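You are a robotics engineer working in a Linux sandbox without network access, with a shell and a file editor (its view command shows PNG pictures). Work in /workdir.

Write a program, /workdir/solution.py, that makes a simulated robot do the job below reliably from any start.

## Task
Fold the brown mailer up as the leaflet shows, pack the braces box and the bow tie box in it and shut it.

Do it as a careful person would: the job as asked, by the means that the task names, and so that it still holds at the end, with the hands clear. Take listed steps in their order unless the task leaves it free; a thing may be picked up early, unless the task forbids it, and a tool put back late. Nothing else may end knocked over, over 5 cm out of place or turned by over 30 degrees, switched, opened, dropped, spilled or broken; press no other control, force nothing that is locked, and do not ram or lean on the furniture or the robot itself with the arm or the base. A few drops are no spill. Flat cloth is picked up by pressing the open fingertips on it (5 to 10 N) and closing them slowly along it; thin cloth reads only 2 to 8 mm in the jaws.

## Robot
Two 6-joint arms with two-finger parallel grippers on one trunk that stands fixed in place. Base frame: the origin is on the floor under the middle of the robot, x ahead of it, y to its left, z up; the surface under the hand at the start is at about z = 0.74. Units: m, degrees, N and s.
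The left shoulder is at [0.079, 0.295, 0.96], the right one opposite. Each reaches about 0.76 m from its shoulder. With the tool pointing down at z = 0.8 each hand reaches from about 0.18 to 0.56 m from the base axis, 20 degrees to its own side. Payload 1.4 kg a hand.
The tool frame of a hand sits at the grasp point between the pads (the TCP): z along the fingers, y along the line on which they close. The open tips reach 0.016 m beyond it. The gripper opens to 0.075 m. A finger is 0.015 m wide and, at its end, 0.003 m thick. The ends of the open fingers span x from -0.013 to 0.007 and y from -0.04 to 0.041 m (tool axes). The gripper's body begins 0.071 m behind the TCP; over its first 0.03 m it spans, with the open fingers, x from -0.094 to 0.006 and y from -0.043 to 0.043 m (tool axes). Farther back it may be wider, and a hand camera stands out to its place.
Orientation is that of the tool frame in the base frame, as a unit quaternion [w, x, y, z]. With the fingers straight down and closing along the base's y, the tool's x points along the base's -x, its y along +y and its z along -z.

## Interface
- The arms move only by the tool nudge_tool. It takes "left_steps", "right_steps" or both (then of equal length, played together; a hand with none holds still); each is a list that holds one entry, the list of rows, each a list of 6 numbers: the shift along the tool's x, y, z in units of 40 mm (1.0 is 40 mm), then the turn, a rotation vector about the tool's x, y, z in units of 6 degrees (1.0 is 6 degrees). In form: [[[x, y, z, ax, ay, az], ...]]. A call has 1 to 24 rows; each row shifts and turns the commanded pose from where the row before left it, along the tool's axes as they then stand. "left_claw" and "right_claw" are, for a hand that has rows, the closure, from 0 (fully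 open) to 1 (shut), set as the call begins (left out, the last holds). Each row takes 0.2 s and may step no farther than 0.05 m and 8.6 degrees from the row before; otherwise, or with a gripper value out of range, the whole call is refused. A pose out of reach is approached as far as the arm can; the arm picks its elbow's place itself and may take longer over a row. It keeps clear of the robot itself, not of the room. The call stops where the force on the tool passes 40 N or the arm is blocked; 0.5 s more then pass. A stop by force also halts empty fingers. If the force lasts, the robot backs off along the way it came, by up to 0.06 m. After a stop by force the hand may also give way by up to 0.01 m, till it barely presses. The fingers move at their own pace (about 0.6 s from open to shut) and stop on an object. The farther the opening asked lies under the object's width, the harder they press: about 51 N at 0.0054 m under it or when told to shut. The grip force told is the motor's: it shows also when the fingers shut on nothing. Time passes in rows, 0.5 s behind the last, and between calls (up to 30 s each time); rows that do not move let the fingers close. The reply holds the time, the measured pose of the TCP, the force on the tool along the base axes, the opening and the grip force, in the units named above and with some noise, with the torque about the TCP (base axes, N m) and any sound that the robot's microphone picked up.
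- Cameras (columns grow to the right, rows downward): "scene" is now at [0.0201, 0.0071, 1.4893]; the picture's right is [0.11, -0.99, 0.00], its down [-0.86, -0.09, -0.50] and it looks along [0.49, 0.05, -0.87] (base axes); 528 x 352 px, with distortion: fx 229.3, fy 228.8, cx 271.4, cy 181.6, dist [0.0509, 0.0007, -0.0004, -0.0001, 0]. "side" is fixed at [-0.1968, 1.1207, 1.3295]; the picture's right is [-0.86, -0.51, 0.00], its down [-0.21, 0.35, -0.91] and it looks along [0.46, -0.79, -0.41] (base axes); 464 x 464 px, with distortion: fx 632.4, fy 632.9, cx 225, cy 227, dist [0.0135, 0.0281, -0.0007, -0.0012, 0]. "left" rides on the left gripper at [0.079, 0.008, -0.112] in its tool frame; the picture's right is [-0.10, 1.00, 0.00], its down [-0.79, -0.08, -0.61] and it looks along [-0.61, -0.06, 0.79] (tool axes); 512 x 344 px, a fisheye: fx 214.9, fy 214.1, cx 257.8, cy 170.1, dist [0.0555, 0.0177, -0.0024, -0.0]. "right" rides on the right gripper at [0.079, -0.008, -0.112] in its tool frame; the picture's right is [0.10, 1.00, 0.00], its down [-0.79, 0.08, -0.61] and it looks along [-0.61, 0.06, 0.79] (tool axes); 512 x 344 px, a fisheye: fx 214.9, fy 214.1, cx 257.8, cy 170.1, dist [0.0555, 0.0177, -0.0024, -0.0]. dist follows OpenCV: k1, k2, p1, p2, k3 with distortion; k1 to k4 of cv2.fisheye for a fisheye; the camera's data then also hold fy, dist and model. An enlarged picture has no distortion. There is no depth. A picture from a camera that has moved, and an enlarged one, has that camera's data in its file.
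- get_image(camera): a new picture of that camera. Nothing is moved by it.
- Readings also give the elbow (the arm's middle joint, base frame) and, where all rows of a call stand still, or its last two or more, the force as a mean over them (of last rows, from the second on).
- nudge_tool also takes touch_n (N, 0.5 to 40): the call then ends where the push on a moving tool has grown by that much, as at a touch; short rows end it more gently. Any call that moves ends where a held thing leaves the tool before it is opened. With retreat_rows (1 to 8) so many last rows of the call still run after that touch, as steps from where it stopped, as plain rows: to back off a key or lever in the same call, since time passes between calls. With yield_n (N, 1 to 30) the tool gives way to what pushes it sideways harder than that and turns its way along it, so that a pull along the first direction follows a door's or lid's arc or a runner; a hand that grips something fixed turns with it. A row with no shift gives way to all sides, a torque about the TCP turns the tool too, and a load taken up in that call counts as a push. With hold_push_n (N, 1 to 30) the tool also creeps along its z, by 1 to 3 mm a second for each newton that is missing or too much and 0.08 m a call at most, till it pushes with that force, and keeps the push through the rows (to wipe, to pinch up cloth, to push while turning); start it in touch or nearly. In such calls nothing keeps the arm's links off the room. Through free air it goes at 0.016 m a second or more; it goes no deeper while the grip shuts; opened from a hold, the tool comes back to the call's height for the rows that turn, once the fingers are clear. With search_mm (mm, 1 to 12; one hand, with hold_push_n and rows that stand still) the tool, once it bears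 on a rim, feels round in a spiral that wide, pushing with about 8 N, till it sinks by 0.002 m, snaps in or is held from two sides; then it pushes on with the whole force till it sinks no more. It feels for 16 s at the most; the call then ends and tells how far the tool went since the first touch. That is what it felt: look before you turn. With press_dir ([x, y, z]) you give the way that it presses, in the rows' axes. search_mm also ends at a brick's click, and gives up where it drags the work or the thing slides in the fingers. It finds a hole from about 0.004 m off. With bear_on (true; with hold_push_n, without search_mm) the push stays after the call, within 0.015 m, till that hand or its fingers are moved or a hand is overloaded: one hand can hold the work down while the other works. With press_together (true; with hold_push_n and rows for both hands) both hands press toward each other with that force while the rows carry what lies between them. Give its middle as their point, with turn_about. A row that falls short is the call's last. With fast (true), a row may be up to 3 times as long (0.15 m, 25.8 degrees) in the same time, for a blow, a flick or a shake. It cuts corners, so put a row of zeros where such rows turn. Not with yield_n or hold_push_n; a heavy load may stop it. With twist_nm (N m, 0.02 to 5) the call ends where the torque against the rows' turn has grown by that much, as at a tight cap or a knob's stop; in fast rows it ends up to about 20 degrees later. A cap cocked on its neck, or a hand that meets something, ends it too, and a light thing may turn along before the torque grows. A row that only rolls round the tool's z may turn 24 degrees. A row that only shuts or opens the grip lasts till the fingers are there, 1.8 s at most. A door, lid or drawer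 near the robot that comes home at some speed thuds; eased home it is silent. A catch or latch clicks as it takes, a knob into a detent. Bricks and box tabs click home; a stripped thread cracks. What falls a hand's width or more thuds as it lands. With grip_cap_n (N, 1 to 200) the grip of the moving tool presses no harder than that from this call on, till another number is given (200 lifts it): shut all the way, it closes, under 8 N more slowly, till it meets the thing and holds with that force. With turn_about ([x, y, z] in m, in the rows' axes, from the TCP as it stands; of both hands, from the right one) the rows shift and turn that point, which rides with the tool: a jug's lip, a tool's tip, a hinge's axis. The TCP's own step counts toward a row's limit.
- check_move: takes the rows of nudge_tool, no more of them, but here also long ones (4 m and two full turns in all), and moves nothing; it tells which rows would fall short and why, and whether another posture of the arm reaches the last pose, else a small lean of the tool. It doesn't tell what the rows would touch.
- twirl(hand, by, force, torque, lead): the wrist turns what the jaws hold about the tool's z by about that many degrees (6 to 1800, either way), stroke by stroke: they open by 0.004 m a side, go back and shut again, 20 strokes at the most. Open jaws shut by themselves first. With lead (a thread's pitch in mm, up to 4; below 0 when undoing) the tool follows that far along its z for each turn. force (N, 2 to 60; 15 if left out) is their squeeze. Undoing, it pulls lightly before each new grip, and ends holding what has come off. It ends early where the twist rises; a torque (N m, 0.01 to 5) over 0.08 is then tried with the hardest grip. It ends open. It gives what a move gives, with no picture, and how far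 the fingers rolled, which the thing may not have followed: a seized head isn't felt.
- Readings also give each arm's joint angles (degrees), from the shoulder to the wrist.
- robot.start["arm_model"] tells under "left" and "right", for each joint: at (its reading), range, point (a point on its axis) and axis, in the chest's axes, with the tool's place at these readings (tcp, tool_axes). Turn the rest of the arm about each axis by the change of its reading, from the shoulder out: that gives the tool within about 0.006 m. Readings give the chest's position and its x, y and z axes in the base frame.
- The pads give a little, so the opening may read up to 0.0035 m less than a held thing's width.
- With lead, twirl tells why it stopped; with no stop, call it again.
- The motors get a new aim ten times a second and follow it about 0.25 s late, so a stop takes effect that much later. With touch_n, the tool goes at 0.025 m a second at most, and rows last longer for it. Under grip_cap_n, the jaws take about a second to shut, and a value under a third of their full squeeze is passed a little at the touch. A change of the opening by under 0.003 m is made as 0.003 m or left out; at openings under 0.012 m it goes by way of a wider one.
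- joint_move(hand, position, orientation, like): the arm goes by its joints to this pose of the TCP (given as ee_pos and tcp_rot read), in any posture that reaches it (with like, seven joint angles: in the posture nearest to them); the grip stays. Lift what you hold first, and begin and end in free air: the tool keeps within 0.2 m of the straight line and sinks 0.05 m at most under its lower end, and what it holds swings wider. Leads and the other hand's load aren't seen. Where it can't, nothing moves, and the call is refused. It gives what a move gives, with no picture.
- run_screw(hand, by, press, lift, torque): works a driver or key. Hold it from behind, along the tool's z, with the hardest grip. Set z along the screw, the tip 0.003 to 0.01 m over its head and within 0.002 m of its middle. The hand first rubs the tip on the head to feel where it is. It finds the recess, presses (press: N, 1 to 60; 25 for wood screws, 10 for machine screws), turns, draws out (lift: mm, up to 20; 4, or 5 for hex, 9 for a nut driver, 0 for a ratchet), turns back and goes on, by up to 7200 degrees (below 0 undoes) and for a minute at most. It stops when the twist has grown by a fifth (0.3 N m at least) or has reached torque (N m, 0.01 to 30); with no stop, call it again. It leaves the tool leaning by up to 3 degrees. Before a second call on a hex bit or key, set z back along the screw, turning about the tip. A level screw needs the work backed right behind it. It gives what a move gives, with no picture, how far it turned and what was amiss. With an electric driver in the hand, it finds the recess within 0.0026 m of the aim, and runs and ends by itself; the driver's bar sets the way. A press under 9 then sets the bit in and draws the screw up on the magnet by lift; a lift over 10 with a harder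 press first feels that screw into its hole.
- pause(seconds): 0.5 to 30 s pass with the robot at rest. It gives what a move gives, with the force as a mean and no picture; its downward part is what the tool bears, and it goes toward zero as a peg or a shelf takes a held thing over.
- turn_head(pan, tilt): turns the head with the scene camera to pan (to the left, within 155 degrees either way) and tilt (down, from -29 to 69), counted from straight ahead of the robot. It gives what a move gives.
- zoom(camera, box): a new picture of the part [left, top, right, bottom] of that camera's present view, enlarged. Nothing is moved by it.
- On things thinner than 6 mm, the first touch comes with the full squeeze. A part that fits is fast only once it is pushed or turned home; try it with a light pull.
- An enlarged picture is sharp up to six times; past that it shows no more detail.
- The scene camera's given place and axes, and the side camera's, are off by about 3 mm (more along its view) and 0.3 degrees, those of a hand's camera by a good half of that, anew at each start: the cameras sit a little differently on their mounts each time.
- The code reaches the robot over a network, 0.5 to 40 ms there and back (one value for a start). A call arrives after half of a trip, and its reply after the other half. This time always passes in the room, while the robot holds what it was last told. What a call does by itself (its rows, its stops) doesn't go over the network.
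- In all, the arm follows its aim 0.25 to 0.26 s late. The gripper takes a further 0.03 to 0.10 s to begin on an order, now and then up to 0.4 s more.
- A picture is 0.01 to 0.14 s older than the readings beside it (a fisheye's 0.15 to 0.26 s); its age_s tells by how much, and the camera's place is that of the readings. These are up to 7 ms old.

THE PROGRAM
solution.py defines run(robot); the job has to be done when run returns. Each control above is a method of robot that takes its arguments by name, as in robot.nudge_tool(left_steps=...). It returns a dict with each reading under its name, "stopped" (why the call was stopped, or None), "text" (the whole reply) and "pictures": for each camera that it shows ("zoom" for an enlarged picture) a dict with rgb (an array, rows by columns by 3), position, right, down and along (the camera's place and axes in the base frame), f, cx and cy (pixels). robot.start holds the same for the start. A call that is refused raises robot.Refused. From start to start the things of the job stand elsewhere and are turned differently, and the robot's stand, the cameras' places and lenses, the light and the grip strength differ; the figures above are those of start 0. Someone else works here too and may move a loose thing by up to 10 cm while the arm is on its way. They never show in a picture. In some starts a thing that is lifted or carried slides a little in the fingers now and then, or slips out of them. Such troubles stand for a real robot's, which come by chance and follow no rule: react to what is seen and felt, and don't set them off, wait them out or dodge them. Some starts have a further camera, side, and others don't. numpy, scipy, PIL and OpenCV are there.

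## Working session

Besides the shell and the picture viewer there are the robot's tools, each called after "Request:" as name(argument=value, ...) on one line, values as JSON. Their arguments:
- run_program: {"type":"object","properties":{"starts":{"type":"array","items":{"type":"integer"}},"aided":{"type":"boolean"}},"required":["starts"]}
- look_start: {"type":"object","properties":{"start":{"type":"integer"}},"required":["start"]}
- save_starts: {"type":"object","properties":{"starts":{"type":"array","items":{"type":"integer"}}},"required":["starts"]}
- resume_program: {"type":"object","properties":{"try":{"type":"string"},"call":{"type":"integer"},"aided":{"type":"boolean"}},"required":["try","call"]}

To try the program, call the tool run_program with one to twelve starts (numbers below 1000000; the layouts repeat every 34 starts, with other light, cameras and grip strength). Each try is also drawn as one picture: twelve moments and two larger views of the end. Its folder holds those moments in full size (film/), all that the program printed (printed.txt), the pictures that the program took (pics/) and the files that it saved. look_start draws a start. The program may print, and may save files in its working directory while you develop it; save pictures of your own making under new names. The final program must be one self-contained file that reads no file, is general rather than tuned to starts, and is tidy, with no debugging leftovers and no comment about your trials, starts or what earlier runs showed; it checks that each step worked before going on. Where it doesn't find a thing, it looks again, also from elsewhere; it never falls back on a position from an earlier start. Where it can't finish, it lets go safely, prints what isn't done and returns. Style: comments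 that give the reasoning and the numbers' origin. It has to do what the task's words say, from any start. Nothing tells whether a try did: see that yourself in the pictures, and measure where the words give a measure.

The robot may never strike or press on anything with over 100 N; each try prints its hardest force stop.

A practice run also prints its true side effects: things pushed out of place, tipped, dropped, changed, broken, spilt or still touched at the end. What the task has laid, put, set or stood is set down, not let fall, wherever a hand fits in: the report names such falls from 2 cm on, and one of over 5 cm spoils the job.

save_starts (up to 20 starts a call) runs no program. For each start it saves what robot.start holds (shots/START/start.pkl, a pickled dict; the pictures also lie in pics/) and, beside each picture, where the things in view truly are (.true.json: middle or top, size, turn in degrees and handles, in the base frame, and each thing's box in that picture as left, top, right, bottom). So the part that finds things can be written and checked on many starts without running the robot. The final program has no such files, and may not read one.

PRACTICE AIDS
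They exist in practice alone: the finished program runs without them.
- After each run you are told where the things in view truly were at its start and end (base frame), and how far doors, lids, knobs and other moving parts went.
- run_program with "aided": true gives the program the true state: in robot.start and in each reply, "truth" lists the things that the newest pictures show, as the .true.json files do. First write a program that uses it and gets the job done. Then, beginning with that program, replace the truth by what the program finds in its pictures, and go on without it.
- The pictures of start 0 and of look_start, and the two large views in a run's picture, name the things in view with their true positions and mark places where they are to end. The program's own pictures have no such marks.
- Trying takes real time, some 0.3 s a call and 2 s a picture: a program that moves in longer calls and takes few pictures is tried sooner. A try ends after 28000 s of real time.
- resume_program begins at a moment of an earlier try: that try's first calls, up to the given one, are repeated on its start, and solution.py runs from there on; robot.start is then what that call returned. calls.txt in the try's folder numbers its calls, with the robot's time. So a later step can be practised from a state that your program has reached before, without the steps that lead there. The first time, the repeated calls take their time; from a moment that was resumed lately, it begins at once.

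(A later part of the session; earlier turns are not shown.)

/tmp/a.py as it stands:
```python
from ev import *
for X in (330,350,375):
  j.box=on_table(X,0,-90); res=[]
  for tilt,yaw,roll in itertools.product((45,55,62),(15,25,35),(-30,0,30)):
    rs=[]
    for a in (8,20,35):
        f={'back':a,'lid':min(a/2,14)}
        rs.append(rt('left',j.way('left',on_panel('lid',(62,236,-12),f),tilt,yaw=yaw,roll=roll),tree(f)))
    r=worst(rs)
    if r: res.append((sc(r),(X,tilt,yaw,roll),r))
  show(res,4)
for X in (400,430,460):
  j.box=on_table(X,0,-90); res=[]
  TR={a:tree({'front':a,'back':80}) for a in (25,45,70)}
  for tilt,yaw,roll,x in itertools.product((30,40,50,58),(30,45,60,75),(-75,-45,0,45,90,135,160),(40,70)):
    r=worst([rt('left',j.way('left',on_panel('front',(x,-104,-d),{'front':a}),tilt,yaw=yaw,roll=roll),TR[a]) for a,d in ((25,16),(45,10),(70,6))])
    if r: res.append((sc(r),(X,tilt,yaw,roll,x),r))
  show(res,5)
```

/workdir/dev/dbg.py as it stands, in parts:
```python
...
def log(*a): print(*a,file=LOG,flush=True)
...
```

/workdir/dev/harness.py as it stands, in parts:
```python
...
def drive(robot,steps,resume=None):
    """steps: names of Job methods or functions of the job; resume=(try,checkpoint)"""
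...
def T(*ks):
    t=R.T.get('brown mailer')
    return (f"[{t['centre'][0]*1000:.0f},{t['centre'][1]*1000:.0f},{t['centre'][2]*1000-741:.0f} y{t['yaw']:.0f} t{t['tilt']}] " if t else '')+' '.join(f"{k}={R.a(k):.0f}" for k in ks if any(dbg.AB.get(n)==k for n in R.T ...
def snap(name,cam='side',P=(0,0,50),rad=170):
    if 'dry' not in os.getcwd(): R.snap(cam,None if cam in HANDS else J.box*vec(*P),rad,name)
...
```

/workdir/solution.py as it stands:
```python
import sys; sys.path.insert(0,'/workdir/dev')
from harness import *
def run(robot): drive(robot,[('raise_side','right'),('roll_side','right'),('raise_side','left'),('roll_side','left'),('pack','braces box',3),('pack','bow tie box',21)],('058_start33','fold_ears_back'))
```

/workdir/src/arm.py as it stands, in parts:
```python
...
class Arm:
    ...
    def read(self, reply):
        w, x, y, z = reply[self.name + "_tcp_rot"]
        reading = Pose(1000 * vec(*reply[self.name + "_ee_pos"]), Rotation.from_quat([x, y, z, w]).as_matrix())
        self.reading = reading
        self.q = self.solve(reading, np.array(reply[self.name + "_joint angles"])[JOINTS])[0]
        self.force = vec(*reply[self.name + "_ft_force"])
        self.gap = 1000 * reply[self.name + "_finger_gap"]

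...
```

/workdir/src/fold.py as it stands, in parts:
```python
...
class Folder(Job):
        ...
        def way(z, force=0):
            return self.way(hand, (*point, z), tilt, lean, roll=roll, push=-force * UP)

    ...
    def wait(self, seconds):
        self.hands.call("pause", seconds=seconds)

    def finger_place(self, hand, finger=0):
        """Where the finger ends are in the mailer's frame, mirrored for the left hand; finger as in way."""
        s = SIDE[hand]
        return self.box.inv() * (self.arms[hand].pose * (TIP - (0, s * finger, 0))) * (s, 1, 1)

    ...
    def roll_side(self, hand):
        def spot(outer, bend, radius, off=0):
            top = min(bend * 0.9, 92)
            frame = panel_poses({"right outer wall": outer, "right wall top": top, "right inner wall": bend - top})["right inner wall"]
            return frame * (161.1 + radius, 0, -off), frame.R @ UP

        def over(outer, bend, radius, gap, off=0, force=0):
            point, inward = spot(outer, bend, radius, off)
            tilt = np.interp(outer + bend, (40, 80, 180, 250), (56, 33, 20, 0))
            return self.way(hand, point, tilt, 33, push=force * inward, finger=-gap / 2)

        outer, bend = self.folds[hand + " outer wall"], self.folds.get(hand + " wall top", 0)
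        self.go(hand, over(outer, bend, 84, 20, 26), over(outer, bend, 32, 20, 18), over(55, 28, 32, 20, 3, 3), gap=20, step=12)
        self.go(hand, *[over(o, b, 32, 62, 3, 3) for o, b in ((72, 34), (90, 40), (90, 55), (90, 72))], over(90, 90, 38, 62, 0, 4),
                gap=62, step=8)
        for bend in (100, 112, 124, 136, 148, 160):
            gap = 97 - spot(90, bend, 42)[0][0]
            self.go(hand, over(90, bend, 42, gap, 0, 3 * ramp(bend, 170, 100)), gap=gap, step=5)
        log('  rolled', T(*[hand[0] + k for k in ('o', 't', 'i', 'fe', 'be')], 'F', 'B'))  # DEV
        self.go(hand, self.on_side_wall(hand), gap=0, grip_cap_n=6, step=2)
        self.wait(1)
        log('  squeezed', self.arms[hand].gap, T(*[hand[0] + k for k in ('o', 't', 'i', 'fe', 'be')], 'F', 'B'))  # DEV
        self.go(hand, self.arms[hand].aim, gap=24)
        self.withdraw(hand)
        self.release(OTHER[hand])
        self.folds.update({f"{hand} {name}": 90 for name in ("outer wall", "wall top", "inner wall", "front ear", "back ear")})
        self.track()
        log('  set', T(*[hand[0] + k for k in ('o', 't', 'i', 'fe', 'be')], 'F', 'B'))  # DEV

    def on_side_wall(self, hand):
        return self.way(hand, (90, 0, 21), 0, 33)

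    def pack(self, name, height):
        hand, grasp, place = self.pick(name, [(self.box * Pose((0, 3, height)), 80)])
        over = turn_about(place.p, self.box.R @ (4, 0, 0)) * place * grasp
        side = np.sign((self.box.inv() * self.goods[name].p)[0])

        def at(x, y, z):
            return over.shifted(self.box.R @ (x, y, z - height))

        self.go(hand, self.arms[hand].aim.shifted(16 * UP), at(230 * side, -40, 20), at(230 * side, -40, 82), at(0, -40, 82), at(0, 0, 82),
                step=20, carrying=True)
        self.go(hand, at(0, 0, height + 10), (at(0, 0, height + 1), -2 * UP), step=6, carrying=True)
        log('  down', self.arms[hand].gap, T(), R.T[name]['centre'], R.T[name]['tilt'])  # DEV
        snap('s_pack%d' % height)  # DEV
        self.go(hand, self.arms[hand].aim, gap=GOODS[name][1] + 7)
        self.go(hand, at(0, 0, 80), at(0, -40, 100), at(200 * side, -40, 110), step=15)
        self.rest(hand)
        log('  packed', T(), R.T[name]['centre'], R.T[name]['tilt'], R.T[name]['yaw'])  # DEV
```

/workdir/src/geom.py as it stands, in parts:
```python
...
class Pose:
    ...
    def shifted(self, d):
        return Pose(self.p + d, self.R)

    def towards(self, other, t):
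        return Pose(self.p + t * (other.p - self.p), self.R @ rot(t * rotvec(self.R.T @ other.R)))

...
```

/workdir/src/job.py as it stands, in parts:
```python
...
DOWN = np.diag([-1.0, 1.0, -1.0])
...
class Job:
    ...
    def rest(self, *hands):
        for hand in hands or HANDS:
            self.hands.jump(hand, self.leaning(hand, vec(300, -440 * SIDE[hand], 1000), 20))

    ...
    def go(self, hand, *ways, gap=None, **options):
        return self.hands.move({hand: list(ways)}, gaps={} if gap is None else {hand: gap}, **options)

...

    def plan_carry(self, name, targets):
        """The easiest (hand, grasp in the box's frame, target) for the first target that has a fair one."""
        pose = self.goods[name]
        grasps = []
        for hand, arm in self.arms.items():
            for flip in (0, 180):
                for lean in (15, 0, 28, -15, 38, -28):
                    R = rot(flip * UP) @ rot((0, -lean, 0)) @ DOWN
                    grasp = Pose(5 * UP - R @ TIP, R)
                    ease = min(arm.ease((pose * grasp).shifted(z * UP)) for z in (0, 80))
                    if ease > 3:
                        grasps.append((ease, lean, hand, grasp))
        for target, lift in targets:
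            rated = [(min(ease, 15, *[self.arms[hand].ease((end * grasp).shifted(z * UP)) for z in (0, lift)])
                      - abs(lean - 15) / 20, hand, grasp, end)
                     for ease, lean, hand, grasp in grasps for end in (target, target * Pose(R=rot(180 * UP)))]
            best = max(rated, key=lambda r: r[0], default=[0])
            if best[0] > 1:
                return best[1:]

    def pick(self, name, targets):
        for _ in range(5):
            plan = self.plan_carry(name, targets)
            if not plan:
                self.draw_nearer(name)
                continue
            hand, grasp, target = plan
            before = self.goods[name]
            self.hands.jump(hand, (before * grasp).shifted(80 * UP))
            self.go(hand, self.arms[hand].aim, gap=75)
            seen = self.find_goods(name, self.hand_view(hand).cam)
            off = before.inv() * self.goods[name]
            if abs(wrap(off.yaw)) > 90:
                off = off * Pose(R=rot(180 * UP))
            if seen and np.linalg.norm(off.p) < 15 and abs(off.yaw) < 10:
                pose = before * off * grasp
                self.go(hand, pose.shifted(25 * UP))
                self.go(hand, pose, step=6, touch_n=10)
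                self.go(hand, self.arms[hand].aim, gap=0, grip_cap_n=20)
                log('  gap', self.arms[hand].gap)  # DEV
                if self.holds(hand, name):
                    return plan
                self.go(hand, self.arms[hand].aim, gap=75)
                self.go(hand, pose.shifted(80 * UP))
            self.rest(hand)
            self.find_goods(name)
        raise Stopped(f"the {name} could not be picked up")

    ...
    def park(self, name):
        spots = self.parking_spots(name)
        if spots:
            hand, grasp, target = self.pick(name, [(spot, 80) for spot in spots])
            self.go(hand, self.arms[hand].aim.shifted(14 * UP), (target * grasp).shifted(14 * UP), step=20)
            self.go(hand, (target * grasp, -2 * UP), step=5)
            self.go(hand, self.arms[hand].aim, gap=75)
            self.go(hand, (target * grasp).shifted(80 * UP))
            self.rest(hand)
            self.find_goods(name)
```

```bash
cd /workdir; cat dev/ev.py dev/a.py dev/b.py dev/c.py dev/body.py dev/mont.py; ls runs | tail -5; ls runs/058_start33 runs/058_start33/pics | head -60
```

```text
import sys,itertools; sys.path[:0]=['/workdir/src','/workdir/dev']
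from body import *
from body import _F
from fold import *
class Fake: start=START
j=Folder(Fake())
def tree(folds,names=None): return cKDTree(card_cloud(folds,names))
def rt(hand,way,tr,gap=0,skip=28):
    P=way[0] if isinstance(way,tuple) else way
    return rate(j.box,P,[tr] if tr else [],gap,hand,skip)
def worst(rs):
    if any(r is None for r in rs): return None
    return {k:min(r[k] for r in rs) for k in ('j','tab','plat','card')}
def sc(r,card=1): return min(r['j']*2,r['tab'],r['plat'],r['card']*2*card)
def cl(hand,way,gap=0):
    a=ARMS[hand]; P=way[0] if isinstance(way,tuple) else way; return cloud(a,a.joints_for(P,a.first_guess(P))[0],gap)
def apart(a,b): return cKDTree(a).query(b)[0].min()
W=dict(j=2,tab=1,plat=1,card=2,h=0.8)
def frame(ways,tr,gaps={},skip=28):
    """ways: hand -> way; margins of one moment"""
    out={}; C={}
    for h,w in ways.items():
        a=ARMS[h]; P=w[0] if isinstance(w,tuple) else w; q,miss=a.joints_for(P,a.first_guess(P))
        c=C[h]=cloud(a,q,gaps.get(h,0)); m=np.ones(len(c),bool); m[:NF]=np.r_[_F[:,2],_F[:,2]]<16-(skip[h] if isinstance(skip,dict) else skip)
        t=tr[h] if isinstance(tr,dict) else tr
        out[h[0]+'j']=min(a.margin(q),q[2]-30)-miss; out[h[0]+'tab']=c[NF:,2].min()-TABLE
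        out[h[0]+'plat']=np.hypot(np.maximum(c[:,0]-160,0),np.maximum(np.abs(c[:,2]-867)-33,0)).min()
        if t: out[h[0]+'card']=t.query(j.box.inv()*c[m],distance_upper_bound=40)[0].clip(0,40).min()
    if len(C)==2: out['_h']=cKDTree(C['left']).query(C['right'],distance_upper_bound=70)[0].clip(0,70).min()
    return out
def total(fr):
    v=np.array([x*W[k[1:]] for f in fr for k,x in f.items()]); return -6*np.log(np.exp(-(v-v.min())/6).sum())+v.min()
def report(fr): return {k:[int(f[k]) for f in fr if k in f] for k in dict.fromkeys(k for f in fr for k in f) if min(f[k] for f in fr if k in f)*W[k[1:]]<40}
def optimise(f,start,bounds,secs=40,seed=0):
    import time; t=time.time(); rng=np.random.default_rng(seed); lo,hi=np.array(bounds,float).T; x=np.array(start,float); s=total(f(*x)); n=0
    while time.time()-t<secs:
        k=0.35*(1-(time.time()-t)/secs)+0.03; y=np.clip(x+k*(hi-lo)*rng.normal(size=len(x))*(rng.random(len(x))<0.35),lo,hi).round(); v=total(f(*y)); n+=1
        if v>s: x,s=y,v
    print(round(s,1),n,x.astype(int).tolist(),report(f(*x))); return x
from ev import *
def H(hand,h): x,y,t,l,r=h; return j.way(hand,(x,y,3),t,l,0,r)
def base(**k):
    f={'back':90,'front':90,'right wall top':30,'left back ear':-24,'right back ear':-24,'left front ear':-24,'right front ear':-24}; f.update({a.replace('_',' '):b for a,b in k.items()}); return f
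def ear(hand,wall,a,first,last,out=0):
    e=f"right {wall} ear"; s=1 if wall=='back' else -1
    fr=panel_poses({wall:88,e:a})[e]; t,y,r=vec(*first)+(vec(*last)-first)*ramp(a,0,135)
    return j.way(hand,fr*(89.8+37,s*(56.5+17),-3)+(out,0,0),t,0,y,r)
def pusher(a):
    t=ramp(a,30,137); return j.way("left",on_panel("front",(68,-56.5-46,-3),{"front":a}),40+18*t,yaw=78-33*t,roll=135-107*t)
A=(-45,-20,30,90,142)
def trees(wall,**k): return {a:tree(base(**k,**{f'right {wall} ear':max(a,-24)})) for a in A}
if __name__=='__main__':
  if sys.argv[1]=='f':
    TF=trees('front',left_front_ear=84); TW={a:tree(base(front=a,left_front_ear=-40*(a>140),right_front_ear=-40*(a>140))) for a in (60,100,152)}
    def f(*x):
        j.box=on_table(445,0,-90); h=x[:5]
        fr=[frame({'left':H('left',h),'right':ear('right','front',a,x[5:8],x[8:])},TF[a]) for a in A]
        fr.append(frame({'right':ear('right','front',-45,x[5:8],x[8:],32)},TF[-45]))
        fr+=[frame({'right':H('right',h),'left':pusher(a)},{'right':TW[a],'left':None},skip=10) for a in TW]
        return fr
    optimise(f,(30,15,22,12,100,44,53,0,58,15,5),[(10,60),(5,35),(5,32),(0,28),(40,150),(25,65),(25,85),(-40,60),(45,70),(-10,40),(-40,60)],200)
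  else:
    TB=trees('back',left_back_ear=84,left_front_ear=84,right_front_ear=84)
    def f(*x):
        j.box=on_table(x[11],0,-90); h=x[:5]
        fr=[frame({'left':H('left',h),'right':ear('right','back',a,x[5:8],x[8:11])},TB[a]) for a in A]
        fr.append(frame({'right':ear('right','back',-45,x[5:8],x[8:11],32)},TB[-45]))
        return fr
    optimise(f,(30,10,22,12,100,44,-17,-15,56,28,-10,380),[(10,60),(-15,35),(5,32),(0,28),(40,150),(25,65),(-45,0),(-60,60),(45,70),(0,45),(-60,60),(360,400)],200)
from a import *
E84=dict(left_front_ear=84,right_front_ear=84,left_back_ear=84,right_back_ear=84)
TALL=['lid','tuck','left wing','right wing','back','front','left back ear','left front ear']
def over(outer,bend,radius,tilt,gap,lean,y,off=0):
    top=min(bend*0.9,88); fr=panel_poses({"right outer wall":outer,"right wall top":top,"right inner wall":bend-top})["right inner wall"]
    return j.way('right',fr*(161.1+radius,y,-off),tilt,lean,finger=-gap/2)
if sys.argv[1]=='r':
    T=tree(base(**E84),TALL); j.box=on_table(380,0,-90)
    def f(*x):
        h=H('left',x[:5]); l1,y1,l2,y2=x[5:]
        fr=[frame({'left':h,'right':j.on_flap('right',o,b,lean=l1,y=y1)},T,skip=10) for o,b in ((8,27),(50,22),(90,18))]
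        fr+=[frame({'left':h,'right':over(o,b,r,t,g,l2,y2)},T,{'right':g},skip=10) for o,b,r,t,g in ((90,55,32,27,62),(90,90,38,20,62),(90,130,42,8,40),(90,180,42,0,10))]
        return fr
    optimise(f,(50,15,22,18,95,15,0,25,-12),[(10,65),(-15,35),(5,35),(0,30),(40,150),(5,30),(-20,15),(10,35),(-20,15)],150)
else:
    for wall,s,X,st in (('front',-1,445,(44,0,55,0,72,39)),('back',1,380,(72,0,8,0,72,39))):
        j.box=on_table(X,0,-90); TT={a:tree(base(**E84,**{wall:a})) for a in (80,100)}
        def f(t,l,y,r,x,hh):
            def w(a,out=0): return j.way('right',panel_poses({wall:a})[wall]*(x+out,s*(56.5+hh),-5),t,l,y,r)
            return [frame({'left':H('left',(52,15,10,18,95)),'right':w(a,o)},TT[b],skip=22) for a,o,b in ((62,25,80),(62,0,80),(80,0,80),(100,0,100))]
        optimise(f,st,[(25,85),(0,0.1),(-40,90),(-60,120),(55,80),(25,45)],70)
from a import *
E84=dict(left_front_ear=84,right_front_ear=84,left_back_ear=84,right_back_ear=84)
NF_=[p for p in PANELS if p!='floor']
if sys.argv[1]=='f':
    AA=(8,40,80,115,152)
    TW={a:tree(base(front=max(a,26),left_front_ear=-40*(a>140),right_front_ear=-40*(a>140)),NF_) for a in AA}
    TL=tree(base(front=0,left_front_ear=0,right_front_ear=0),['lid','tuck','left wing','back','left back ear','left outer wall','left inner wall'])
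    def f(*x):
        j.box=on_table(x[-1],0,-90); px=x[5]
        def p(a):
            t,y,r=vec(*x[6:9])+(vec(*x[9:12])-x[6:9])*ramp(a,30,137)
            return j.way("left",on_panel("front",(px,-56.5-46,-3),{"front":a}),t,yaw=y,roll=r)
        fr=[frame({'right':H('right',x[:5]),'left':p(a)},{'right':TW[a],'left':TL},skip={'right':5,'left':30}) for a in AA]
        return fr+[{'_h':(100-(px+x[0]))/0.8*0.6}]
    optimise(f,(15,28,22,15,95,45,40,78,135,58,45,28,445),[(-10,40),(15,36),(5,38),(0,28),(40,150),(22,68),(25,60),(50,100),(60,170),(40,75),(10,80),(-20,100),(430,455)],150)
else:
    T1=tree(base(**E84,back=95),NF_); T2=tree(base(**E84,front=95),NF_)
    def st(wall,a):
        s,k={'front':(-1,(48,0,85,30)),'back':(1,(68,0,-10,10))}[wall]
        return j.way('right',panel_poses({wall:a})[wall]*(76,s*(56.5+42),-5),*k)
    def f(*h):
        j.box=on_table(380,0,-90); L=H('left',h)
        fr=[frame({'left':L,'right':st('back',98)},{'left':T1,'right':None},skip=5),frame({'left':L,'right':ear('right','back',142,(54,-20,23),(57,32,0))},{'left':T2,'right':None},skip=5)]
        j.box=on_table(445,0,-90); L=H('left',h)
        return fr+[frame({'left':L,'right':st('front',98)},None),frame({'left':L,'right':ear('right','front',142,(41,80,12),(61,10,19))},None)]
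    optimise(f,(15,12,20,18,95),[(0,20),(-15,35),(0,40),(0,35),(40,150)],100)
import sys; sys.path.insert(0,'/workdir/src')
from see import *
from scipy.spatial import cKDTree
def _box(a,b,s=9):
    g=np.stack(np.meshgrid(*[np.linspace(u,v,max(2,int((v-u)/s)+1)) for u,v in zip(a,b)],indexing='ij'),-1).reshape(-1,3)
    return g[(np.isclose(g,a)|np.isclose(g,b)).any(1)]
_F=np.array([(x,y,z) for z in np.linspace(16,-70,16) for x in np.linspace(np.interp(-z,[-16,32,55,70],[-4,-46,-90,-92]),7,int(3+(16-z)/10)) for y in (0,np.interp(-z,[-16,12,54],[2,6.5,24]))])
_A=np.radians(np.arange(0,360,20))
_REST=np.vstack([_box((-94,-43,-101),(6,43,-71)),[(-44+30*np.cos(a),30*np.sin(a),z) for a in _A for z in range(-190,-100,10)],_box((68,-20,-134),(100,20,-102)),_box((-15,-6,-132),(70,6,-120))])
def hand_points(gap): return np.vstack([_F+(0,gap/2,0),_F*(1,-1,1)-(0,gap/2,0),_REST])
_S=np.array([unit(v) for v in np.random.default_rng(0).normal(size=(120,3))])
def cloud(arm,q,gap):
    T=arm.true_pose(q); _,A,P=arm.chain(q)
    return np.vstack([T*hand_points(gap),P[4]+50*_S,P[3]+45*_S]+[P[2]+t*(P[3]-P[2])+40*_S[:50] for t in np.linspace(0,1,8)])
NF=2*len(_F); TIPS=np.r_[_F[:,2],_F[:,2]]>0
def clear(C):
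    out={'hands':cKDTree(C['left']).query(C['right'])[0].min()}
    for h in HANDS:
        c=C[h]; out[h[0]+'table']=np.r_[c[:NF][~TIPS,2],c[NF:,2]].min()-TABLE
        out[h[0]+'plat']=np.hypot(np.maximum(c[:,0]-160,0),np.maximum(np.abs(c[:,2]-867)-33,0)).min()
    return out
from mailer import *
def _fill(o,s=5):
    g=np.stack(np.meshgrid(np.arange(o[:,0].min(),o[:,0].max(),s),np.arange(o[:,1].min(),o[:,1].max(),s)),-1).reshape(-1,2)
    g=[p for p in g if cv2.pointPolygonTest(o.astype(np.float32),tuple(map(float,p)),False)>=0]
    g+=[a+t*(b-a) for a,b in zip(o,np.roll(o,-1,0)) for t in np.linspace(0,1,int(np.linalg.norm(b-a)/3)+2)]
    return np.c_[np.array(g),np.full(len(g),1.5)]
FILL={k:_fill(p[3]) for k,p in PANELS.items()}
def card_cloud(folds,names=None):
    T=panel_poses(folds); return np.vstack([T[k]*FILL[k] for k in (names or PANELS)])
START=__import__('pickle').load(open('/workdir/shots/33/start.pkl','rb'))
ARMS={h:Arm(h,START) for h in HANDS}
def tool(B,p,back,cam,off=(1.5,0,16)):
    R=B.R@axes(-vec(*back),cam); return Pose(B*vec(*p)-R@vec(*off),R)
def orient(tilt,yaw,roll):
    """tilt from vertical toward +x, then yaw (positive: back end toward the robot), roll about the tool"""
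    R=rot((0,0,-yaw))@rot((0,tilt,0))@rot((0,0,yaw*0+roll)); return R@UP,R@vec(0,-1,0)
def rate(B,P,trees,gap=0,hand='right',skip=28):
    a=ARMS[hand]; q,miss=a.joints_for(P,a.first_guess(P))
    if miss>1: return None
    c=cloud(a,q,gap); m=np.ones(len(c),bool); m[:NF]=np.r_[_F[:,2],_F[:,2]]<16-skip
    return dict(j=min(a.margin(q),q[2]-30),tab=c[NF:,2].min()-TABLE,plat=np.hypot(np.maximum(c[:,0]-160,0),np.maximum(np.abs(c[:,2]-867)-33,0)).min(),
                card=min(t.query(B.inv()*c[m])[0].min() for t in trees) if trees else 99,q=q)
def show(res,n=8):
    for sc,k,r in sorted(res,key=lambda x:-x[0])[:n]: print(round(sc),k,{a:np.round(b).astype(int).tolist() for a,b in r.items()})
import sys,glob,cv2,numpy as np,os
# usage: mont.py out cols scale pattern...   (patterns relative to newest run unless they hold a /)
out,cols,sc=sys.argv[1],int(sys.argv[2]),float(sys.argv[3])
run=sorted(glob.glob('/workdir/runs/*'),key=lambda d:int(os.path.basename(d).split('_')[0]))[-1]
fs=[]
for p in sys.argv[4:]: fs+=sorted(glob.glob(p if p.startswith(('/','runs')) else run+'/'+p))
ims=[]; os.path.exists("/workdir/v/"+out+".png") and os.remove("/workdir/v/"+out+".png")
for f in fs:
    im=cv2.imread(f); W,H=int(528*sc),int(354*sc); k=min(W/im.shape[1],H/im.shape[0]); im=cv2.resize(im,None,fx=k,fy=k,interpolation=cv2.INTER_CUBIC if k>1 else cv2.INTER_AREA)
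    if os.environ.get('G'): im=(255*(im/255.)**float(os.environ['G'])).astype(np.uint8)
    c=np.zeros((H,W,3),np.uint8); c[:im.shape[0],:im.shape[1]]=im[:H,:W]
    cv2.putText(c,(os.path.basename(os.path.dirname(f))+' ' if os.environ.get('D') else '')+os.path.basename(f)[:-4],(4,14),0,0.45,(0,255,255),1); ims.append(c)
while len(ims)%cols: ims.append(np.zeros_like(ims[0]))
cv2.imwrite('/workdir/v/'+out+'.png',np.vstack([np.hstack(ims[i:i+cols]) for i in range(0,len(ims),cols)])); print(run,len(fs))
054_start33
055_start33
056_start33
057_start33
058_start33
runs/058_start33:
calls.txt
ck_carry_372.pkl
ck_fold_ears_back.pkl
ck_fold_ears_front.pkl
ck_fold_front.pkl
ck_raise_side_right.pkl
ck_roll_side_right.pkl
ck_tuck_right.pkl
film
film.png
log.txt
pics
printed.txt
s_earsback.png
s_earsfront.png
s_front.png
s_front2.png
s_t.png
s_t2.png
solution.py

runs/058_start33/pics:
199_zoom.json
199_zoom.png
209_side.json
209_side.png
210_zoom.json
210_zoom.png
217_zoom.json
217_zoom.png
218_zoom.json
218_zoom.png
256_zoom.json
256_zoom.png
257_zoom.json
257_zoom.png
269_zoom.json
269_zoom.png
306_zoom.json
306_zoom.png
307_zoom.json
307_zoom.png
342_right.json
342_right.png
343_zoom.json
343_zoom.png
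```

```bash
cd /workdir; python3 - <<'E'
import re
p='src/job.py'; s=open(p).read()
a=s.index('    def plan_carry'); b=s.index('    def pick(')
s=s[:a]+'''    def plan_carry(self, name, routes):
        """The easiest (hand, grasp in the box's frame, route) for the first route, a list of the box's poses, that has a fair one."""
        pose = self.goods[name]
        grasps = []
        for hand, arm in self.arms.items():
            for flip in (0, 180):
                for lean in (15, 0, 28, -15, 38, -28):
                    R = rot(flip * UP) @ rot((0, -lean, 0)) @ DOWN
                    grasp = Pose(5 * UP - R @ TIP, R)
                    ease = min(arm.ease((pose * grasp).shifted(z * UP)) for z in (0, 80))
                    if ease > 3:
                        grasps.append((min(ease, 15), lean, hand, grasp))
        for route in routes:
            rated = []
            for turned in (route, [stop * Pose(R=rot(180 * UP)) for stop in route]):
                stops = [pose.towards(turned[0], t) for t in (0.25, 0.5, 0.75)] + turned
                rated += [(min(ease, *[self.arms[hand].ease(stop * grasp) for stop in stops]) - abs(lean - 15) / 20, hand, grasp, turned)
                          for ease, lean, hand, grasp in grasps]
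            best = max(rated, key=lambda r: r[0], default=[0])
            if best[0] > 1:
                return best[1:]

'''+s[b:]
s=s.replace('def pick(self, name, targets):','def pick(self, name, routes):').replace('self.plan_carry(name, targets)','self.plan_carry(name, routes)').replace('hand, grasp, target = plan\n','hand, grasp, _ = plan\n')
s=s.replace('''            hand, grasp, target = self.pick(name, [(spot, 80) for spot in spots])
''','''            hand, grasp, (_, target) = self.pick(name, [[spot.shifted(80 * UP), spot] for spot in spots])
''')
open(p,'w').write(s)
p='src/fold.py'; s=open(p).read()
a=s.index('    def pack(')
s=s[:a]+'''    def pack(self, name, height):
        side = 230 * np.sign((self.box.inv() * self.goods[name].p)[0])
        stops = [(side, -40, 16), (side, -40, 82), (0, -40, 82), (0, 3, 82), (0, 3, height + 10), (0, 3, height + 1)]
        hand, grasp, route = self.pick(name, [[self.box * Pose(stop, rot((4, 0, 0))) for stop in stops]])
        ways = [stop * grasp for stop in route]
        self.go(hand, self.arms[hand].aim.shifted(16 * UP), *ways[:4], step=20, carrying=True)
        self.go(hand, ways[4], (ways[5], -2 * UP), step=6, carrying=True)
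        log('  down', hand, self.arms[hand].gap, T(), R.T[name]['centre'], R.T[name]['tilt'])  # DEV
        snap('s_pack%d' % height)  # DEV
        self.go(hand, self.arms[hand].aim, gap=GOODS[name][1] + 7)
        self.go(hand, *[way.shifted(20 * UP) for way in ways[3:0:-1]], step=15)
        self.rest(hand)
        log('  packed', T(), R.T[name]['centre'], R.T[name]['tilt'], R.T[name]['yaw'])  # DEV
'''
open(p,'w').write(s)
E
CM=4 python3 dev/dry.py 33
```

```text
roll_side:232 {'@right inner wall/finger': 1}
roll_side:236 {'hands': 24}
roll_side:238 {'@right front ear/finger': 3}
raise_side:208/pinch_side:55/scoop_side:46 {'@left wing/finger': 3}
roll_side:231 {'@left inner wall/finger': 4}
roll_side:238 {'@left front ear/finger': 3}
pack:257 {'@tuck/wrist': 2}
pack:260 {'@tuck/wrist': 2}
pack:261 {'@tuck/wrist': 3}
dry ok
```

Request:
resume_program(try="058_start33", call=260, aided=true)

```text
start 33: the program ran to its end; ended at 629 s after 95 calls; force stops 0; side effects: none; picture: runs/059_start33/film.png
truly, at the start (base frame, m): brown mailer middle [0.35, -0.066, 0.741], turned -94.0 degrees; braces box middle [0.349, -0.449, 0.749], turned 81.0 degrees; brown mailer inside top [0.354, -0.066, 0.743], turned -94.0 degrees; bow tie box middle [0.418, 0.261, 0.749], turned -157.0 degrees; brown mailer right inner wall middle [0.336, -0.256, 0.741], turned to 0.0 degrees (shut 90.0, open 0.0); brown mailer left wall top middle [0.362, 0.092, 0.741], turned to 0.0 degrees (shut 90.0, open 0.0); brown mailer left outer wall middle [0.359, 0.058, 0.741], turned to -0.0 degrees (shut 90.0, open 0.0); brown mailer left front ear middle [0.273, 0.055, 0.741], turned to -0.0 degrees (shut 90.0, open 0.0); brown mailer right wall top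 middle [0.338, -0.223, 0.741], turned to 0.0 degrees (shut 90.0, open 0.0); brown mailer left inner wall middle [0.364, 0.125, 0.741], turned to 0.0 degrees (shut 90.0, open 0.0); brown mailer right outer wall middle [0.341, -0.189, 0.741], turned to -0.0 degrees (shut 90.0, open 0.0); brown mailer right back ear middle [0.427, -0.187, 0.741], turned to 0.0 degrees (shut 90.0, open 0.0); brown mailer left back ear middle [0.444, 0.042, 0.741], turned to 0.0 degrees (shut 90.0, open 0.0); brown mailer right front ear middle [0.256, -0.174, 0.741], turned to -0.0 degrees (shut 90.0, open 0.0); brown mailer front wall middle [0.263, -0.059, 0.741], turned to -0.0 degrees (shut 90.0, open 0.0); brown mailer back wall middle [0.437, -0.072, 0.741], turned to -0.0 degrees (shut 90.0, open 0.0)
truly, at the end (base frame, m): brown mailer middle [0.369, -0.004, 0.741], turned -91.0 degrees; braces box middle [0.369, -0.002, 0.752], turned 90.0 degrees; brown mailer inside top [0.373, -0.004, 0.743], turned -91.0 degrees; bow tie box middle [0.373, -0.007, 0.77], turned 90.0 degrees; brown mailer right wall top middle [0.368, -0.135, 0.792], turned to 54.1 degrees (shut 90.0, open 0.0); brown mailer right lid wing middle [0.433, -0.109, 0.858], turned to 0.2 degrees (shut 90.0, open 0.0); brown mailer left wall top middle [0.37, 0.127, 0.793], turned to 57.6 degrees (shut 90.0, open 0.0); brown mailer right inner wall middle [0.368, -0.107, 0.806], turned to 53.1 degrees (shut 90.0, open 0.0); brown mailer left lid wing middle [0.435, 0.1, 0.858], turned to 0.1 degrees (shut 90.0, open 0.0); brown mailer left inner wall middle [0.37, 0.102, 0.814], turned to 33.3 degrees (shut 90.0, open 0.0); brown mailer right outer wall middle [0.368, -0.117, 0.765], turned to 50.2 degrees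 (shut 90.0, open 0.0); brown mailer left outer wall middle [0.37, 0.109, 0.766], turned to 51.4 degrees (shut 90.0, open 0.0); brown mailer right front ear middle [0.335, -0.095, 0.772], turned to 86.4 degrees (shut 90.0, open 0.0); brown mailer left front ear middle [0.337, 0.088, 0.772], turned to 87.1 degrees (shut 90.0, open 0.0); brown mailer right back ear middle [0.402, -0.097, 0.772], turned to 83.2 degrees (shut 90.0, open 0.0); brown mailer left back ear middle [0.404, 0.089, 0.772], turned to 83.5 degrees (shut 90.0, open 0.0)
truly, parts that move: brown mailer right inner wall turns from 90 (shut) to 0 (open) degrees: 0 at the start, -1.8 to 90.6 on the way, 53.1 at the end; brown mailer left wall top turns from 90 (shut) to 0 (open) degrees: 0 at the start, -0.8 to 99.5 on the way, 57.6 at the end; brown mailer left outer wall turns from 90 (shut) to 0 (open) degrees: -0 at the start, -0 to 90.4 on the way, 51.4 at the end; brown mailer left front ear turns from 90 (shut) to 0 (open) degrees: -0 at the start, -21.9 to 147.7 on the way, 87.1 at the end; brown mailer right wall top turns from 90 (shut) to 0 (open) degrees: 0 at the start, 0 to 98.8 on the way, 54.1 at the end; brown mailer left inner wall turns from 90 (shut) to 0 (open) degrees: 0 at the start, -0.9 to 61.7 on the way, 33.3 at the end; brown mailer right outer wall turns from 90 (shut) to 0 (open) degrees: -0 at the start, -0 to 90.4 on the way, 50.2 at the end; brown mailer right back ear turns from 90 (shut) to 0 (open) degrees: 0 at the start, -24.8 to 140.9 on the way, 83.2 at the end
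```

```bash
cd /workdir; dev/L; cat runs/058_start33/log.txt | tail -22 | cut -c1-200; sed -n '/def roll_side/,/def on_side/p' runs/058_start33/solution.py | head -5; tail -30 runs/058_start33/solution.py
```

```text
  hold [36.5 20.8 -6.8] [-0.6 -0.8 24.6]
  pinched 2.1 [368,9,0 y-90 t0] ro=6 rt=31 ri=-1 lo=0 lt=-0 li=0
  raised [369,9,1 y-89 t0] ro=74 rt=22 ri=-2 rfe=88 rbe=88 F=87 B=87
  let go [369,9,0 y-89 t0] ro=39 rt=28 ri=1 rfe=86 rbe=83 F=87 B=87
== raise_side_right call 273 t 476
  rolled [369,9,0 y-89 t0] ro=90 rt=99 ri=59 rfe=90 rbe=90 F=87 B=86
  squeezed 21.7 [369,9,0 y-89 t0] ro=89 rt=95 ri=67 rfe=89 rbe=89 F=87 B=86
  track [383.8   0.5 -88.5] [369,8,0 y-90 t0] 
  set [369,8,0 y-90 t0] ro=51 rt=57 ri=36 rfe=86 rbe=83 F=87 B=86
== roll_side_right call 289 t 503
  hold [23.9 18.  -0.8] [ 4.2  9.  29. ]
  lifted [220.    0.   -1.9] [372,6,0 y-90 t0] ro=62 rt=35 ri=84 lo=5 lt=6 li=5
  lifted [219.5   0.   -1.9] [372,5,0 y-90 t0] ro=63 rt=34 ri=84 lo=6 lt=6 li=5
  pinched 2.1 [371,4,0 y-90 t0] ro=64 rt=33 ri=86 lo=12 lt=11 li=12
  raised [372,3,2 y-91 t1] lo=80 lt=6 li=6 lfe=89 lbe=89 F=89 B=89
  let go [370,2,0 y-90 t0] lo=42 lt=-1 li=-1 lfe=87 lbe=85 F=90 B=89
== raise_side_left call 308 t 545
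  rolled [370,1,0 y-90 t0] lo=90 lt=99 li=56 lfe=90 lbe=90 F=90 B=90
  squeezed 22.3 [370,1,0 y-90 t0] lo=90 lt=98 li=62 lfe=90 lbe=90 F=90 B=90
  track [373.1  -6.6 -90.1] [368,-4,0 y-90 t0] 
  set [368,-4,0 y-90 t0] lo=51 lt=58 li=33 lfe=87 lbe=86 F=87 B=89
== roll_side_left call 324 t 571
  goods braces box 0.83 [ 351.2 -452.   740. ] 80
  gap 51.7
  down right 51.7 [368,-4,0 y-90 t0]  [0.368, -0.003, 0.754] 4
  packed [369,-4,0 y-91 t0]  [0.369, -0.002, 0.752] 0 90.0
== pack_bracesbox_3 call 340 t 601
  goods bow tie box 0.6 [426.4 371.2 740. ] 1
  gap 53.900000000000006
   >> 350 None ['the left forearm leant on something, up to 4 N']
  down left 53.900000000000006 [369,-4,0 y-91 t0]  [0.373, -0.007, 0.772] 5
  packed [369,-4,0 y-91 t0]  [0.373, -0.007, 0.77] 0 90.0
== pack_bowtiebox_21 call 355 t 629
   >> 270 None ['the right forearm leant on something, up to 11 N']
  raised [369,9,1 y-89 t1] ro=87 rt=22 ri=-1 rfe=89 rbe=89 F=87 B=87
   >> 271 None ['the left forearm leant on something, up to 9 N']
== raise_side_right call 273 t 476
  roll 100 53 [49.5 -3.2 53.9] [369,9,0 y-90 t0] ro=90 rt=96 ri=9 rfe=90 rbe=90 F=87 B=86
  roll 110 50 [49.  -1.8 48.5] [369,9,0 y-90 t0] ro=90 rt=98 ri=13 rfe=90 rbe=90 F=87 B=86
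  roll 120 47 [50.6 -0.3 43. ] [369,9,0 y-90 t0] ro=90 rt=98 ri=20 rfe=90 rbe=90 F=87 B=86
  roll 130 43 [57.3  0.3 35.6] [369,9,0 y-90 t0] ro=90 rt=98 ri=36 rfe=90 rbe=90 F=87 B=86
  roll 140 38 [57.9  1.  32.7] [369,9,0 y-90 t0] ro=90 rt=98 ri=39 rfe=90 rbe=90 F=87 B=86
  roll 150 32 [65.   1.3 28.7] [369,9,0 y-90 t0] ro=90 rt=98 ri=51 rfe=90 rbe=90 F=87 B=86
== roll_side_right call 281 t 489
25 23.5 [83.2  1.9 23.5] [369,9,0 y-90 t0] ro=90 rt=98 ri=62 rfe=90 rbe=90 F=87 B=86
20 21.7 [83.5  2.2 23.7] [369,9,0 y-90 t0] ro=90 rt=91 ri=70 rfe=90 rbe=90 F=87 B=86
16 16.9 [86.   2.4 23.6] [369,9,0 y-90 t0] ro=90 rt=77 ri=92 rfe=90 rbe=90 F=87 B=86
   >> 285 stopped in row 1 (right hand): the held thing left the tool; the commanded pose is now the measured one ['stopped in row 1 (right hand): the held thing left the tool; the commanded pose is n
12.5 13.0 [90.6  0.7 21.1] [371,8,0 y-90 t0] ro=90 rt=80 ri=99 rfe=90 rbe=90 F=86 B=86
   >> 287 None ['heard: click, click']
cap 4 9.2 [91.2  0.5 21.1] [371,8,0 y-90 t0] ro=90 rt=81 ri=100 rfe=90 rbe=90 F=88 B=88
cap 7 9.2 [91.2  0.5 21.1] [371,8,0 y-90 t0] ro=90 rt=81 ri=100 rfe=90 rbe=90 F=88 B=88
cap 12 9.2 [91.1  0.5 21.1] [371,8,0 y-90 t0] ro=90 rt=81 ri=100 rfe=90 rbe=90 F=88 B=88
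open [371,8,0 y-90 t0] ro=90 rt=81 ri=98 rfe=90 rbe=90 F=88 B=88
== tuck_right call 296 t 504
import sys; sys.path.insert(0,'/workdir/dev')
from harness import *
def carry(j,x): j.carry_blank(on_table(x,0,-90))
def tuck(j,hand):
    k=[hand[0]+k for k in ('o','t','i','fe','be')]+['F','B']
    for gap in (25,20,16,12.5):
        j.go(hand,j.way(hand,(96-gap/2,0,21),0,33),gap=gap,step=5); log(gap,round(j.arms[hand].gap,1),j.finger_place(hand),T(*k))
    for cap in (4,7,12):
        j.go(hand,j.arms[hand].aim,gap=0,grip_cap_n=cap); j.wait(1); log('cap',cap,round(j.arms[hand].gap,1),j.finger_place(hand),T(*k))
    snap('s_t',hand); snap('s_t2',P=(SIDE[hand]*80,0,20),rad=70)
    j.go(hand,j.arms[hand].aim,gap=25); j.wait(1); log('open',T(*k))
def run(robot): drive(robot,['fold_front',('fold_ears','front'),(carry,372),('fold_ears','back'),('raise_side','right'),('roll_side','right'),(tuck,'right')],('056_start33','carry_440'))
```

View /workdir/runs/059_start33/film.png

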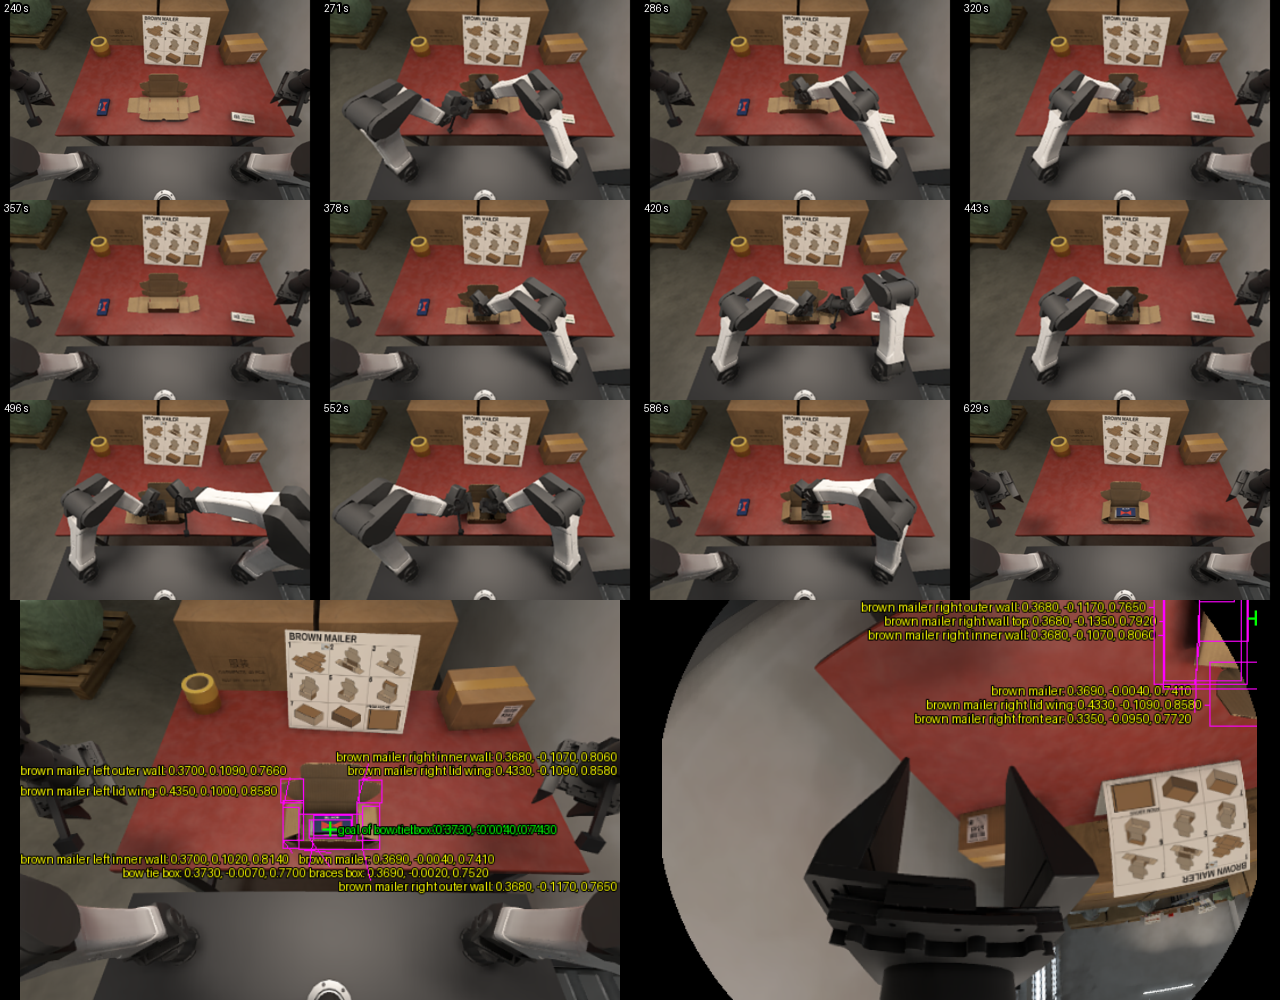

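```bash
cd /workdir; python3 - <<'E'
p='src/fold.py'; s=open(p).read()
s=s.replace('''        self.go(hand, self.on_side_wall(hand), gap=0, grip_cap_n=6, step=2)
        self.wait(1)
''','''        for gap in (25, 20, 16, 12.5):
            self.go(hand, self.way(hand, (96 - gap / 2, 0, 21), 0, 33), gap=gap, step=5)
            log('  ', gap, round(self.arms[hand].gap, 1), self.finger_place(hand), T(*[hand[0] + k for k in ('o', 't', 'i')]))  # DEV
        self.go(hand, self.arms[hand].aim, gap=0, grip_cap_n=6)
        self.wait(1)
''')
open(p,'w').write(s)
E
cat > solution.py <<'E'
import sys; sys.path.insert(0,'/workdir/dev')
from harness import *
def run(robot): drive(robot,[('roll_side','right'),('raise_side','left'),('roll_side','left'),('pack','braces box',3),('pack','bow tie box',21)],('059_start33','raise_side_right'))
E
```

```text
(no output)
```

Request:
resume_program(try="059_start33", call=273, aided=true)

```text
start 33: the program ran to its end; ended at 638 s after 93 calls; force stops 0; side effects: none; picture: runs/060_start33/film.png
truly, at the start (base frame, m): brown mailer middle [0.35, -0.066, 0.741], turned -94.0 degrees; braces box middle [0.349, -0.449, 0.749], turned 81.0 degrees; brown mailer inside top [0.354, -0.066, 0.743], turned -94.0 degrees; bow tie box middle [0.418, 0.261, 0.749], turned -157.0 degrees; brown mailer right inner wall middle [0.336, -0.256, 0.741], turned to 0.0 degrees (shut 90.0, open 0.0); brown mailer left wall top middle [0.362, 0.092, 0.741], turned to 0.0 degrees (shut 90.0, open 0.0); brown mailer left outer wall middle [0.359, 0.058, 0.741], turned to -0.0 degrees (shut 90.0, open 0.0); brown mailer left front ear middle [0.273, 0.055, 0.741], turned to -0.0 degrees (shut 90.0, open 0.0); brown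 mailer right wall top middle [0.338, -0.223, 0.741], turned to 0.0 degrees (shut 90.0, open 0.0); brown mailer left inner wall middle [0.364, 0.125, 0.741], turned to 0.0 degrees (shut 90.0, open 0.0); brown mailer right outer wall middle [0.341, -0.189, 0.741], turned to -0.0 degrees (shut 90.0, open 0.0); brown mailer right back ear middle [0.427, -0.187, 0.741], turned to 0.0 degrees (shut 90.0, open 0.0); brown mailer left back ear middle [0.444, 0.042, 0.741], turned to 0.0 degrees (shut 90.0, open 0.0); brown mailer right front ear middle [0.256, -0.174, 0.741], turned to -0.0 degrees (shut 90.0, open 0.0); brown mailer front wall middle [0.263, -0.059, 0.741], turned to -0.0 degrees (shut 90.0, open 0.0); brown mailer back wall middle [0.437, -0.072, 0.741], turned to -0.0 degrees (shut 90.0, open 0.0)
truly, at the end (base frame, m): brown mailer middle [0.405, 0.007, 0.741], turned -87.0 degrees; braces box middle [0.413, 0.01, 0.752], turned 94.0 degrees; brown mailer inside top [0.409, 0.008, 0.743], turned -87.0 degrees; bow tie box middle [0.413, 0.008, 0.77], turned 94.0 degrees; brown mailer left wall top middle [0.398, 0.139, 0.791], turned to 57.0 degrees (shut 90.0, open 0.0); brown mailer left lid wing middle [0.468, 0.115, 0.857], turned to 0.1 degrees (shut 90.0, open 0.0); brown mailer left inner wall middle [0.4, 0.109, 0.802], turned to 58.3 degrees (shut 90.0, open 0.0); brown mailer left outer wall middle [0.399, 0.12, 0.765], turned to 49.7 degrees (shut 90.0, open 0.0); brown mailer right lid wing middle [0.479, -0.093, 0.857], turned to 0.2 degrees (shut 90.0, open 0.0); brown mailer left front ear middle [0.367, 0.097, 0.772], turned to 87.1 degrees (shut 90.0, open 0.0); brown mailer right wall top middle [0.41, -0.083, 0.804], turned to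 69.8 degrees (shut 90.0, open 0.0); brown mailer right front ear middle [0.376, -0.084, 0.772], turned to 89.5 degrees (shut 90.0, open 0.0); brown mailer left back ear middle [0.435, 0.102, 0.773], turned to 83.4 degrees (shut 90.0, open 0.0); brown mailer right outer wall middle [0.41, -0.086, 0.772], turned to 89.7 degrees (shut 90.0, open 0.0); brown mailer right inner wall middle [0.41, -0.078, 0.775], turned to 106.8 degrees (shut 90.0, open 0.0)
truly, parts that move: brown mailer right inner wall turns from 90 (shut) to 0 (open) degrees: 0 at the start, -1.8 to 108.1 on the way, 106.8 at the end; brown mailer left wall top turns from 90 (shut) to 0 (open) degrees: 0 at the start, -0.1 to 98.3 on the way, 57 at the end; brown mailer left outer wall turns from 90 (shut) to 0 (open) degrees: -0 at the start, -0 to 90.4 on the way, 49.7 at the end; brown mailer left front ear turns from 90 (shut) to 0 (open) degrees: -0 at the start, -0 to 90 on the way, 87.1 at the end; brown mailer right wall top turns from 90 (shut) to 0 (open) degrees: 0 at the start, 0 to 98.4 on the way, 69.8 at the end; brown mailer left inner wall turns from 90 (shut) to 0 (open) degrees: 0 at the start, -0.1 to 103.1 on the way, 58.3 at the end; brown mailer right outer wall turns from 90 (shut) to 0 (open) degrees: -0 at the start, -0 to 90.3 on the way, 89.7 at the end; brown mailer right back ear turns from 90 (shut) to 0 (open) degrees: 0 at the start, 0 to 89.9 on the way, 89.5 at the end
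```

```bash
cd /workdir; dev/L
```

```text
  rolled [369,9,0 y-89 t0] ro=89 rt=98 ri=57 rfe=90 rbe=89 F=87 B=86
   25 23.7 [83.   2.8 24. ] [369,9,0 y-89 t0] ro=90 rt=98 ri=62
   20 20.9 [85.2  3.9 24.2] [369,9,0 y-89 t0] ro=90 rt=88 ri=75
   >> 284 stopped in row 1 (right hand): the held thing left the tool; the commanded pose is now the measured one ['stopped in row 1 (right hand): the held thing left the tool; the commanded pose is now the measured one'
   16 15.3 [87.1  4.3 23.7] [370,10,0 y-90 t0] ro=90 rt=74 ri=97
   >> 286 stopped in row 1 (right hand): the held thing left the tool; the commanded pose is now the measured one ['stopped in row 1 (right hand): the held thing left the tool; the commanded pose is now the measured one'
   12.5 13.0 [90.2  1.1 21.3] [371,9,0 y-90 t0] ro=90 rt=70 ri=107
  squeezed 10.8 [371,9,1 y-90 t0] ro=90 rt=70 ri=108 rfe=90 rbe=90 F=86 B=86
  track [398.4   0.8 -90.9] [385,4,0 y-92 t0] 
  set [385,4,0 y-92 t0] ro=90 rt=70 ri=108 rfe=90 rbe=90 F=86 B=86
== roll_side_right call 295 t 508
  hold [34.2 18.7 -7.4] [ 1.9  1.3 22.8]
  lifted [218.3   0.   -1.7] [385,5,0 y-92 t0] ro=90 rt=70 ri=108 lo=6 lt=6 li=5
  lifted [218.1   0.   -1.7] [385,4,0 y-92 t0] ro=90 rt=70 ri=108 lo=6 lt=6 li=6
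  pinched 2.1 [385,4,0 y-92 t0] ro=90 rt=70 ri=108 lo=12 lt=11 li=12
  raised [384,4,2 y-91 t1] lo=82 lt=5 li=5 lfe=88 lbe=88 F=86 B=86
  let go [384,4,0 y-91 t0] lo=43 lt=0 li=-0 lfe=87 lbe=84 F=86 B=86
== raise_side_left call 314 t 550
  rolled [384,4,0 y-91 t0] lo=90 lt=98 li=58 lfe=90 lbe=90 F=86 B=86
   25 23.9 [82.8  3.7 23.6] [384,4,0 y-91 t0] lo=90 lt=98 li=61
   20 21.1 [84.5  4.  23.9] [384,4,0 y-91 t0] lo=90 lt=88 li=74
   >> 325 stopped in row 1 (left hand): the held thing left the tool; the commanded pose is now the measured one ['stopped in row 1 (left hand): the held thing left the tool; the commanded pose is now the measured one']
   16 15.5 [86.4  4.2 24.4] [386,3,0 y-91 t0] lo=90 lt=75 li=96
   12.5 13.2 [87.2  4.2 24.3] [386,3,0 y-91 t0] lo=90 lt=70 li=103
  squeezed 13.2 [386,3,0 y-91 t0] lo=90 lt=70 li=103 lfe=90 lbe=90 F=86 B=86
  track [417.1   7.5 -86.6] [403,8,0 y-85 t0] 
  set [403,8,0 y-85 t0] lo=51 lt=57 li=58 lfe=87 lbe=84 F=86 B=86
== roll_side_left call 335 t 581
  goods braces box 0.84 [ 351.4 -451.9  740. ] 80
  gap 51.7
  down right 51.7 [405,7,0 y-87 t0]  [0.413, 0.01, 0.754] 4
  packed [405,7,0 y-87 t0]  [0.413, 0.01, 0.752] 0 94.0
== pack_bracesbox_3 call 351 t 610
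  goods bow tie box 0.62 [425.8 370.4 740. ] 1
  gap 53.900000000000006
  down left 53.900000000000006 [405,7,0 y-87 t0]  [0.412, 0.008, 0.772] 4
  packed [405,7,0 y-87 t0]  [0.413, 0.008, 0.77] 0 94.0
== pack_bowtiebox_21 call 366 t 638
```

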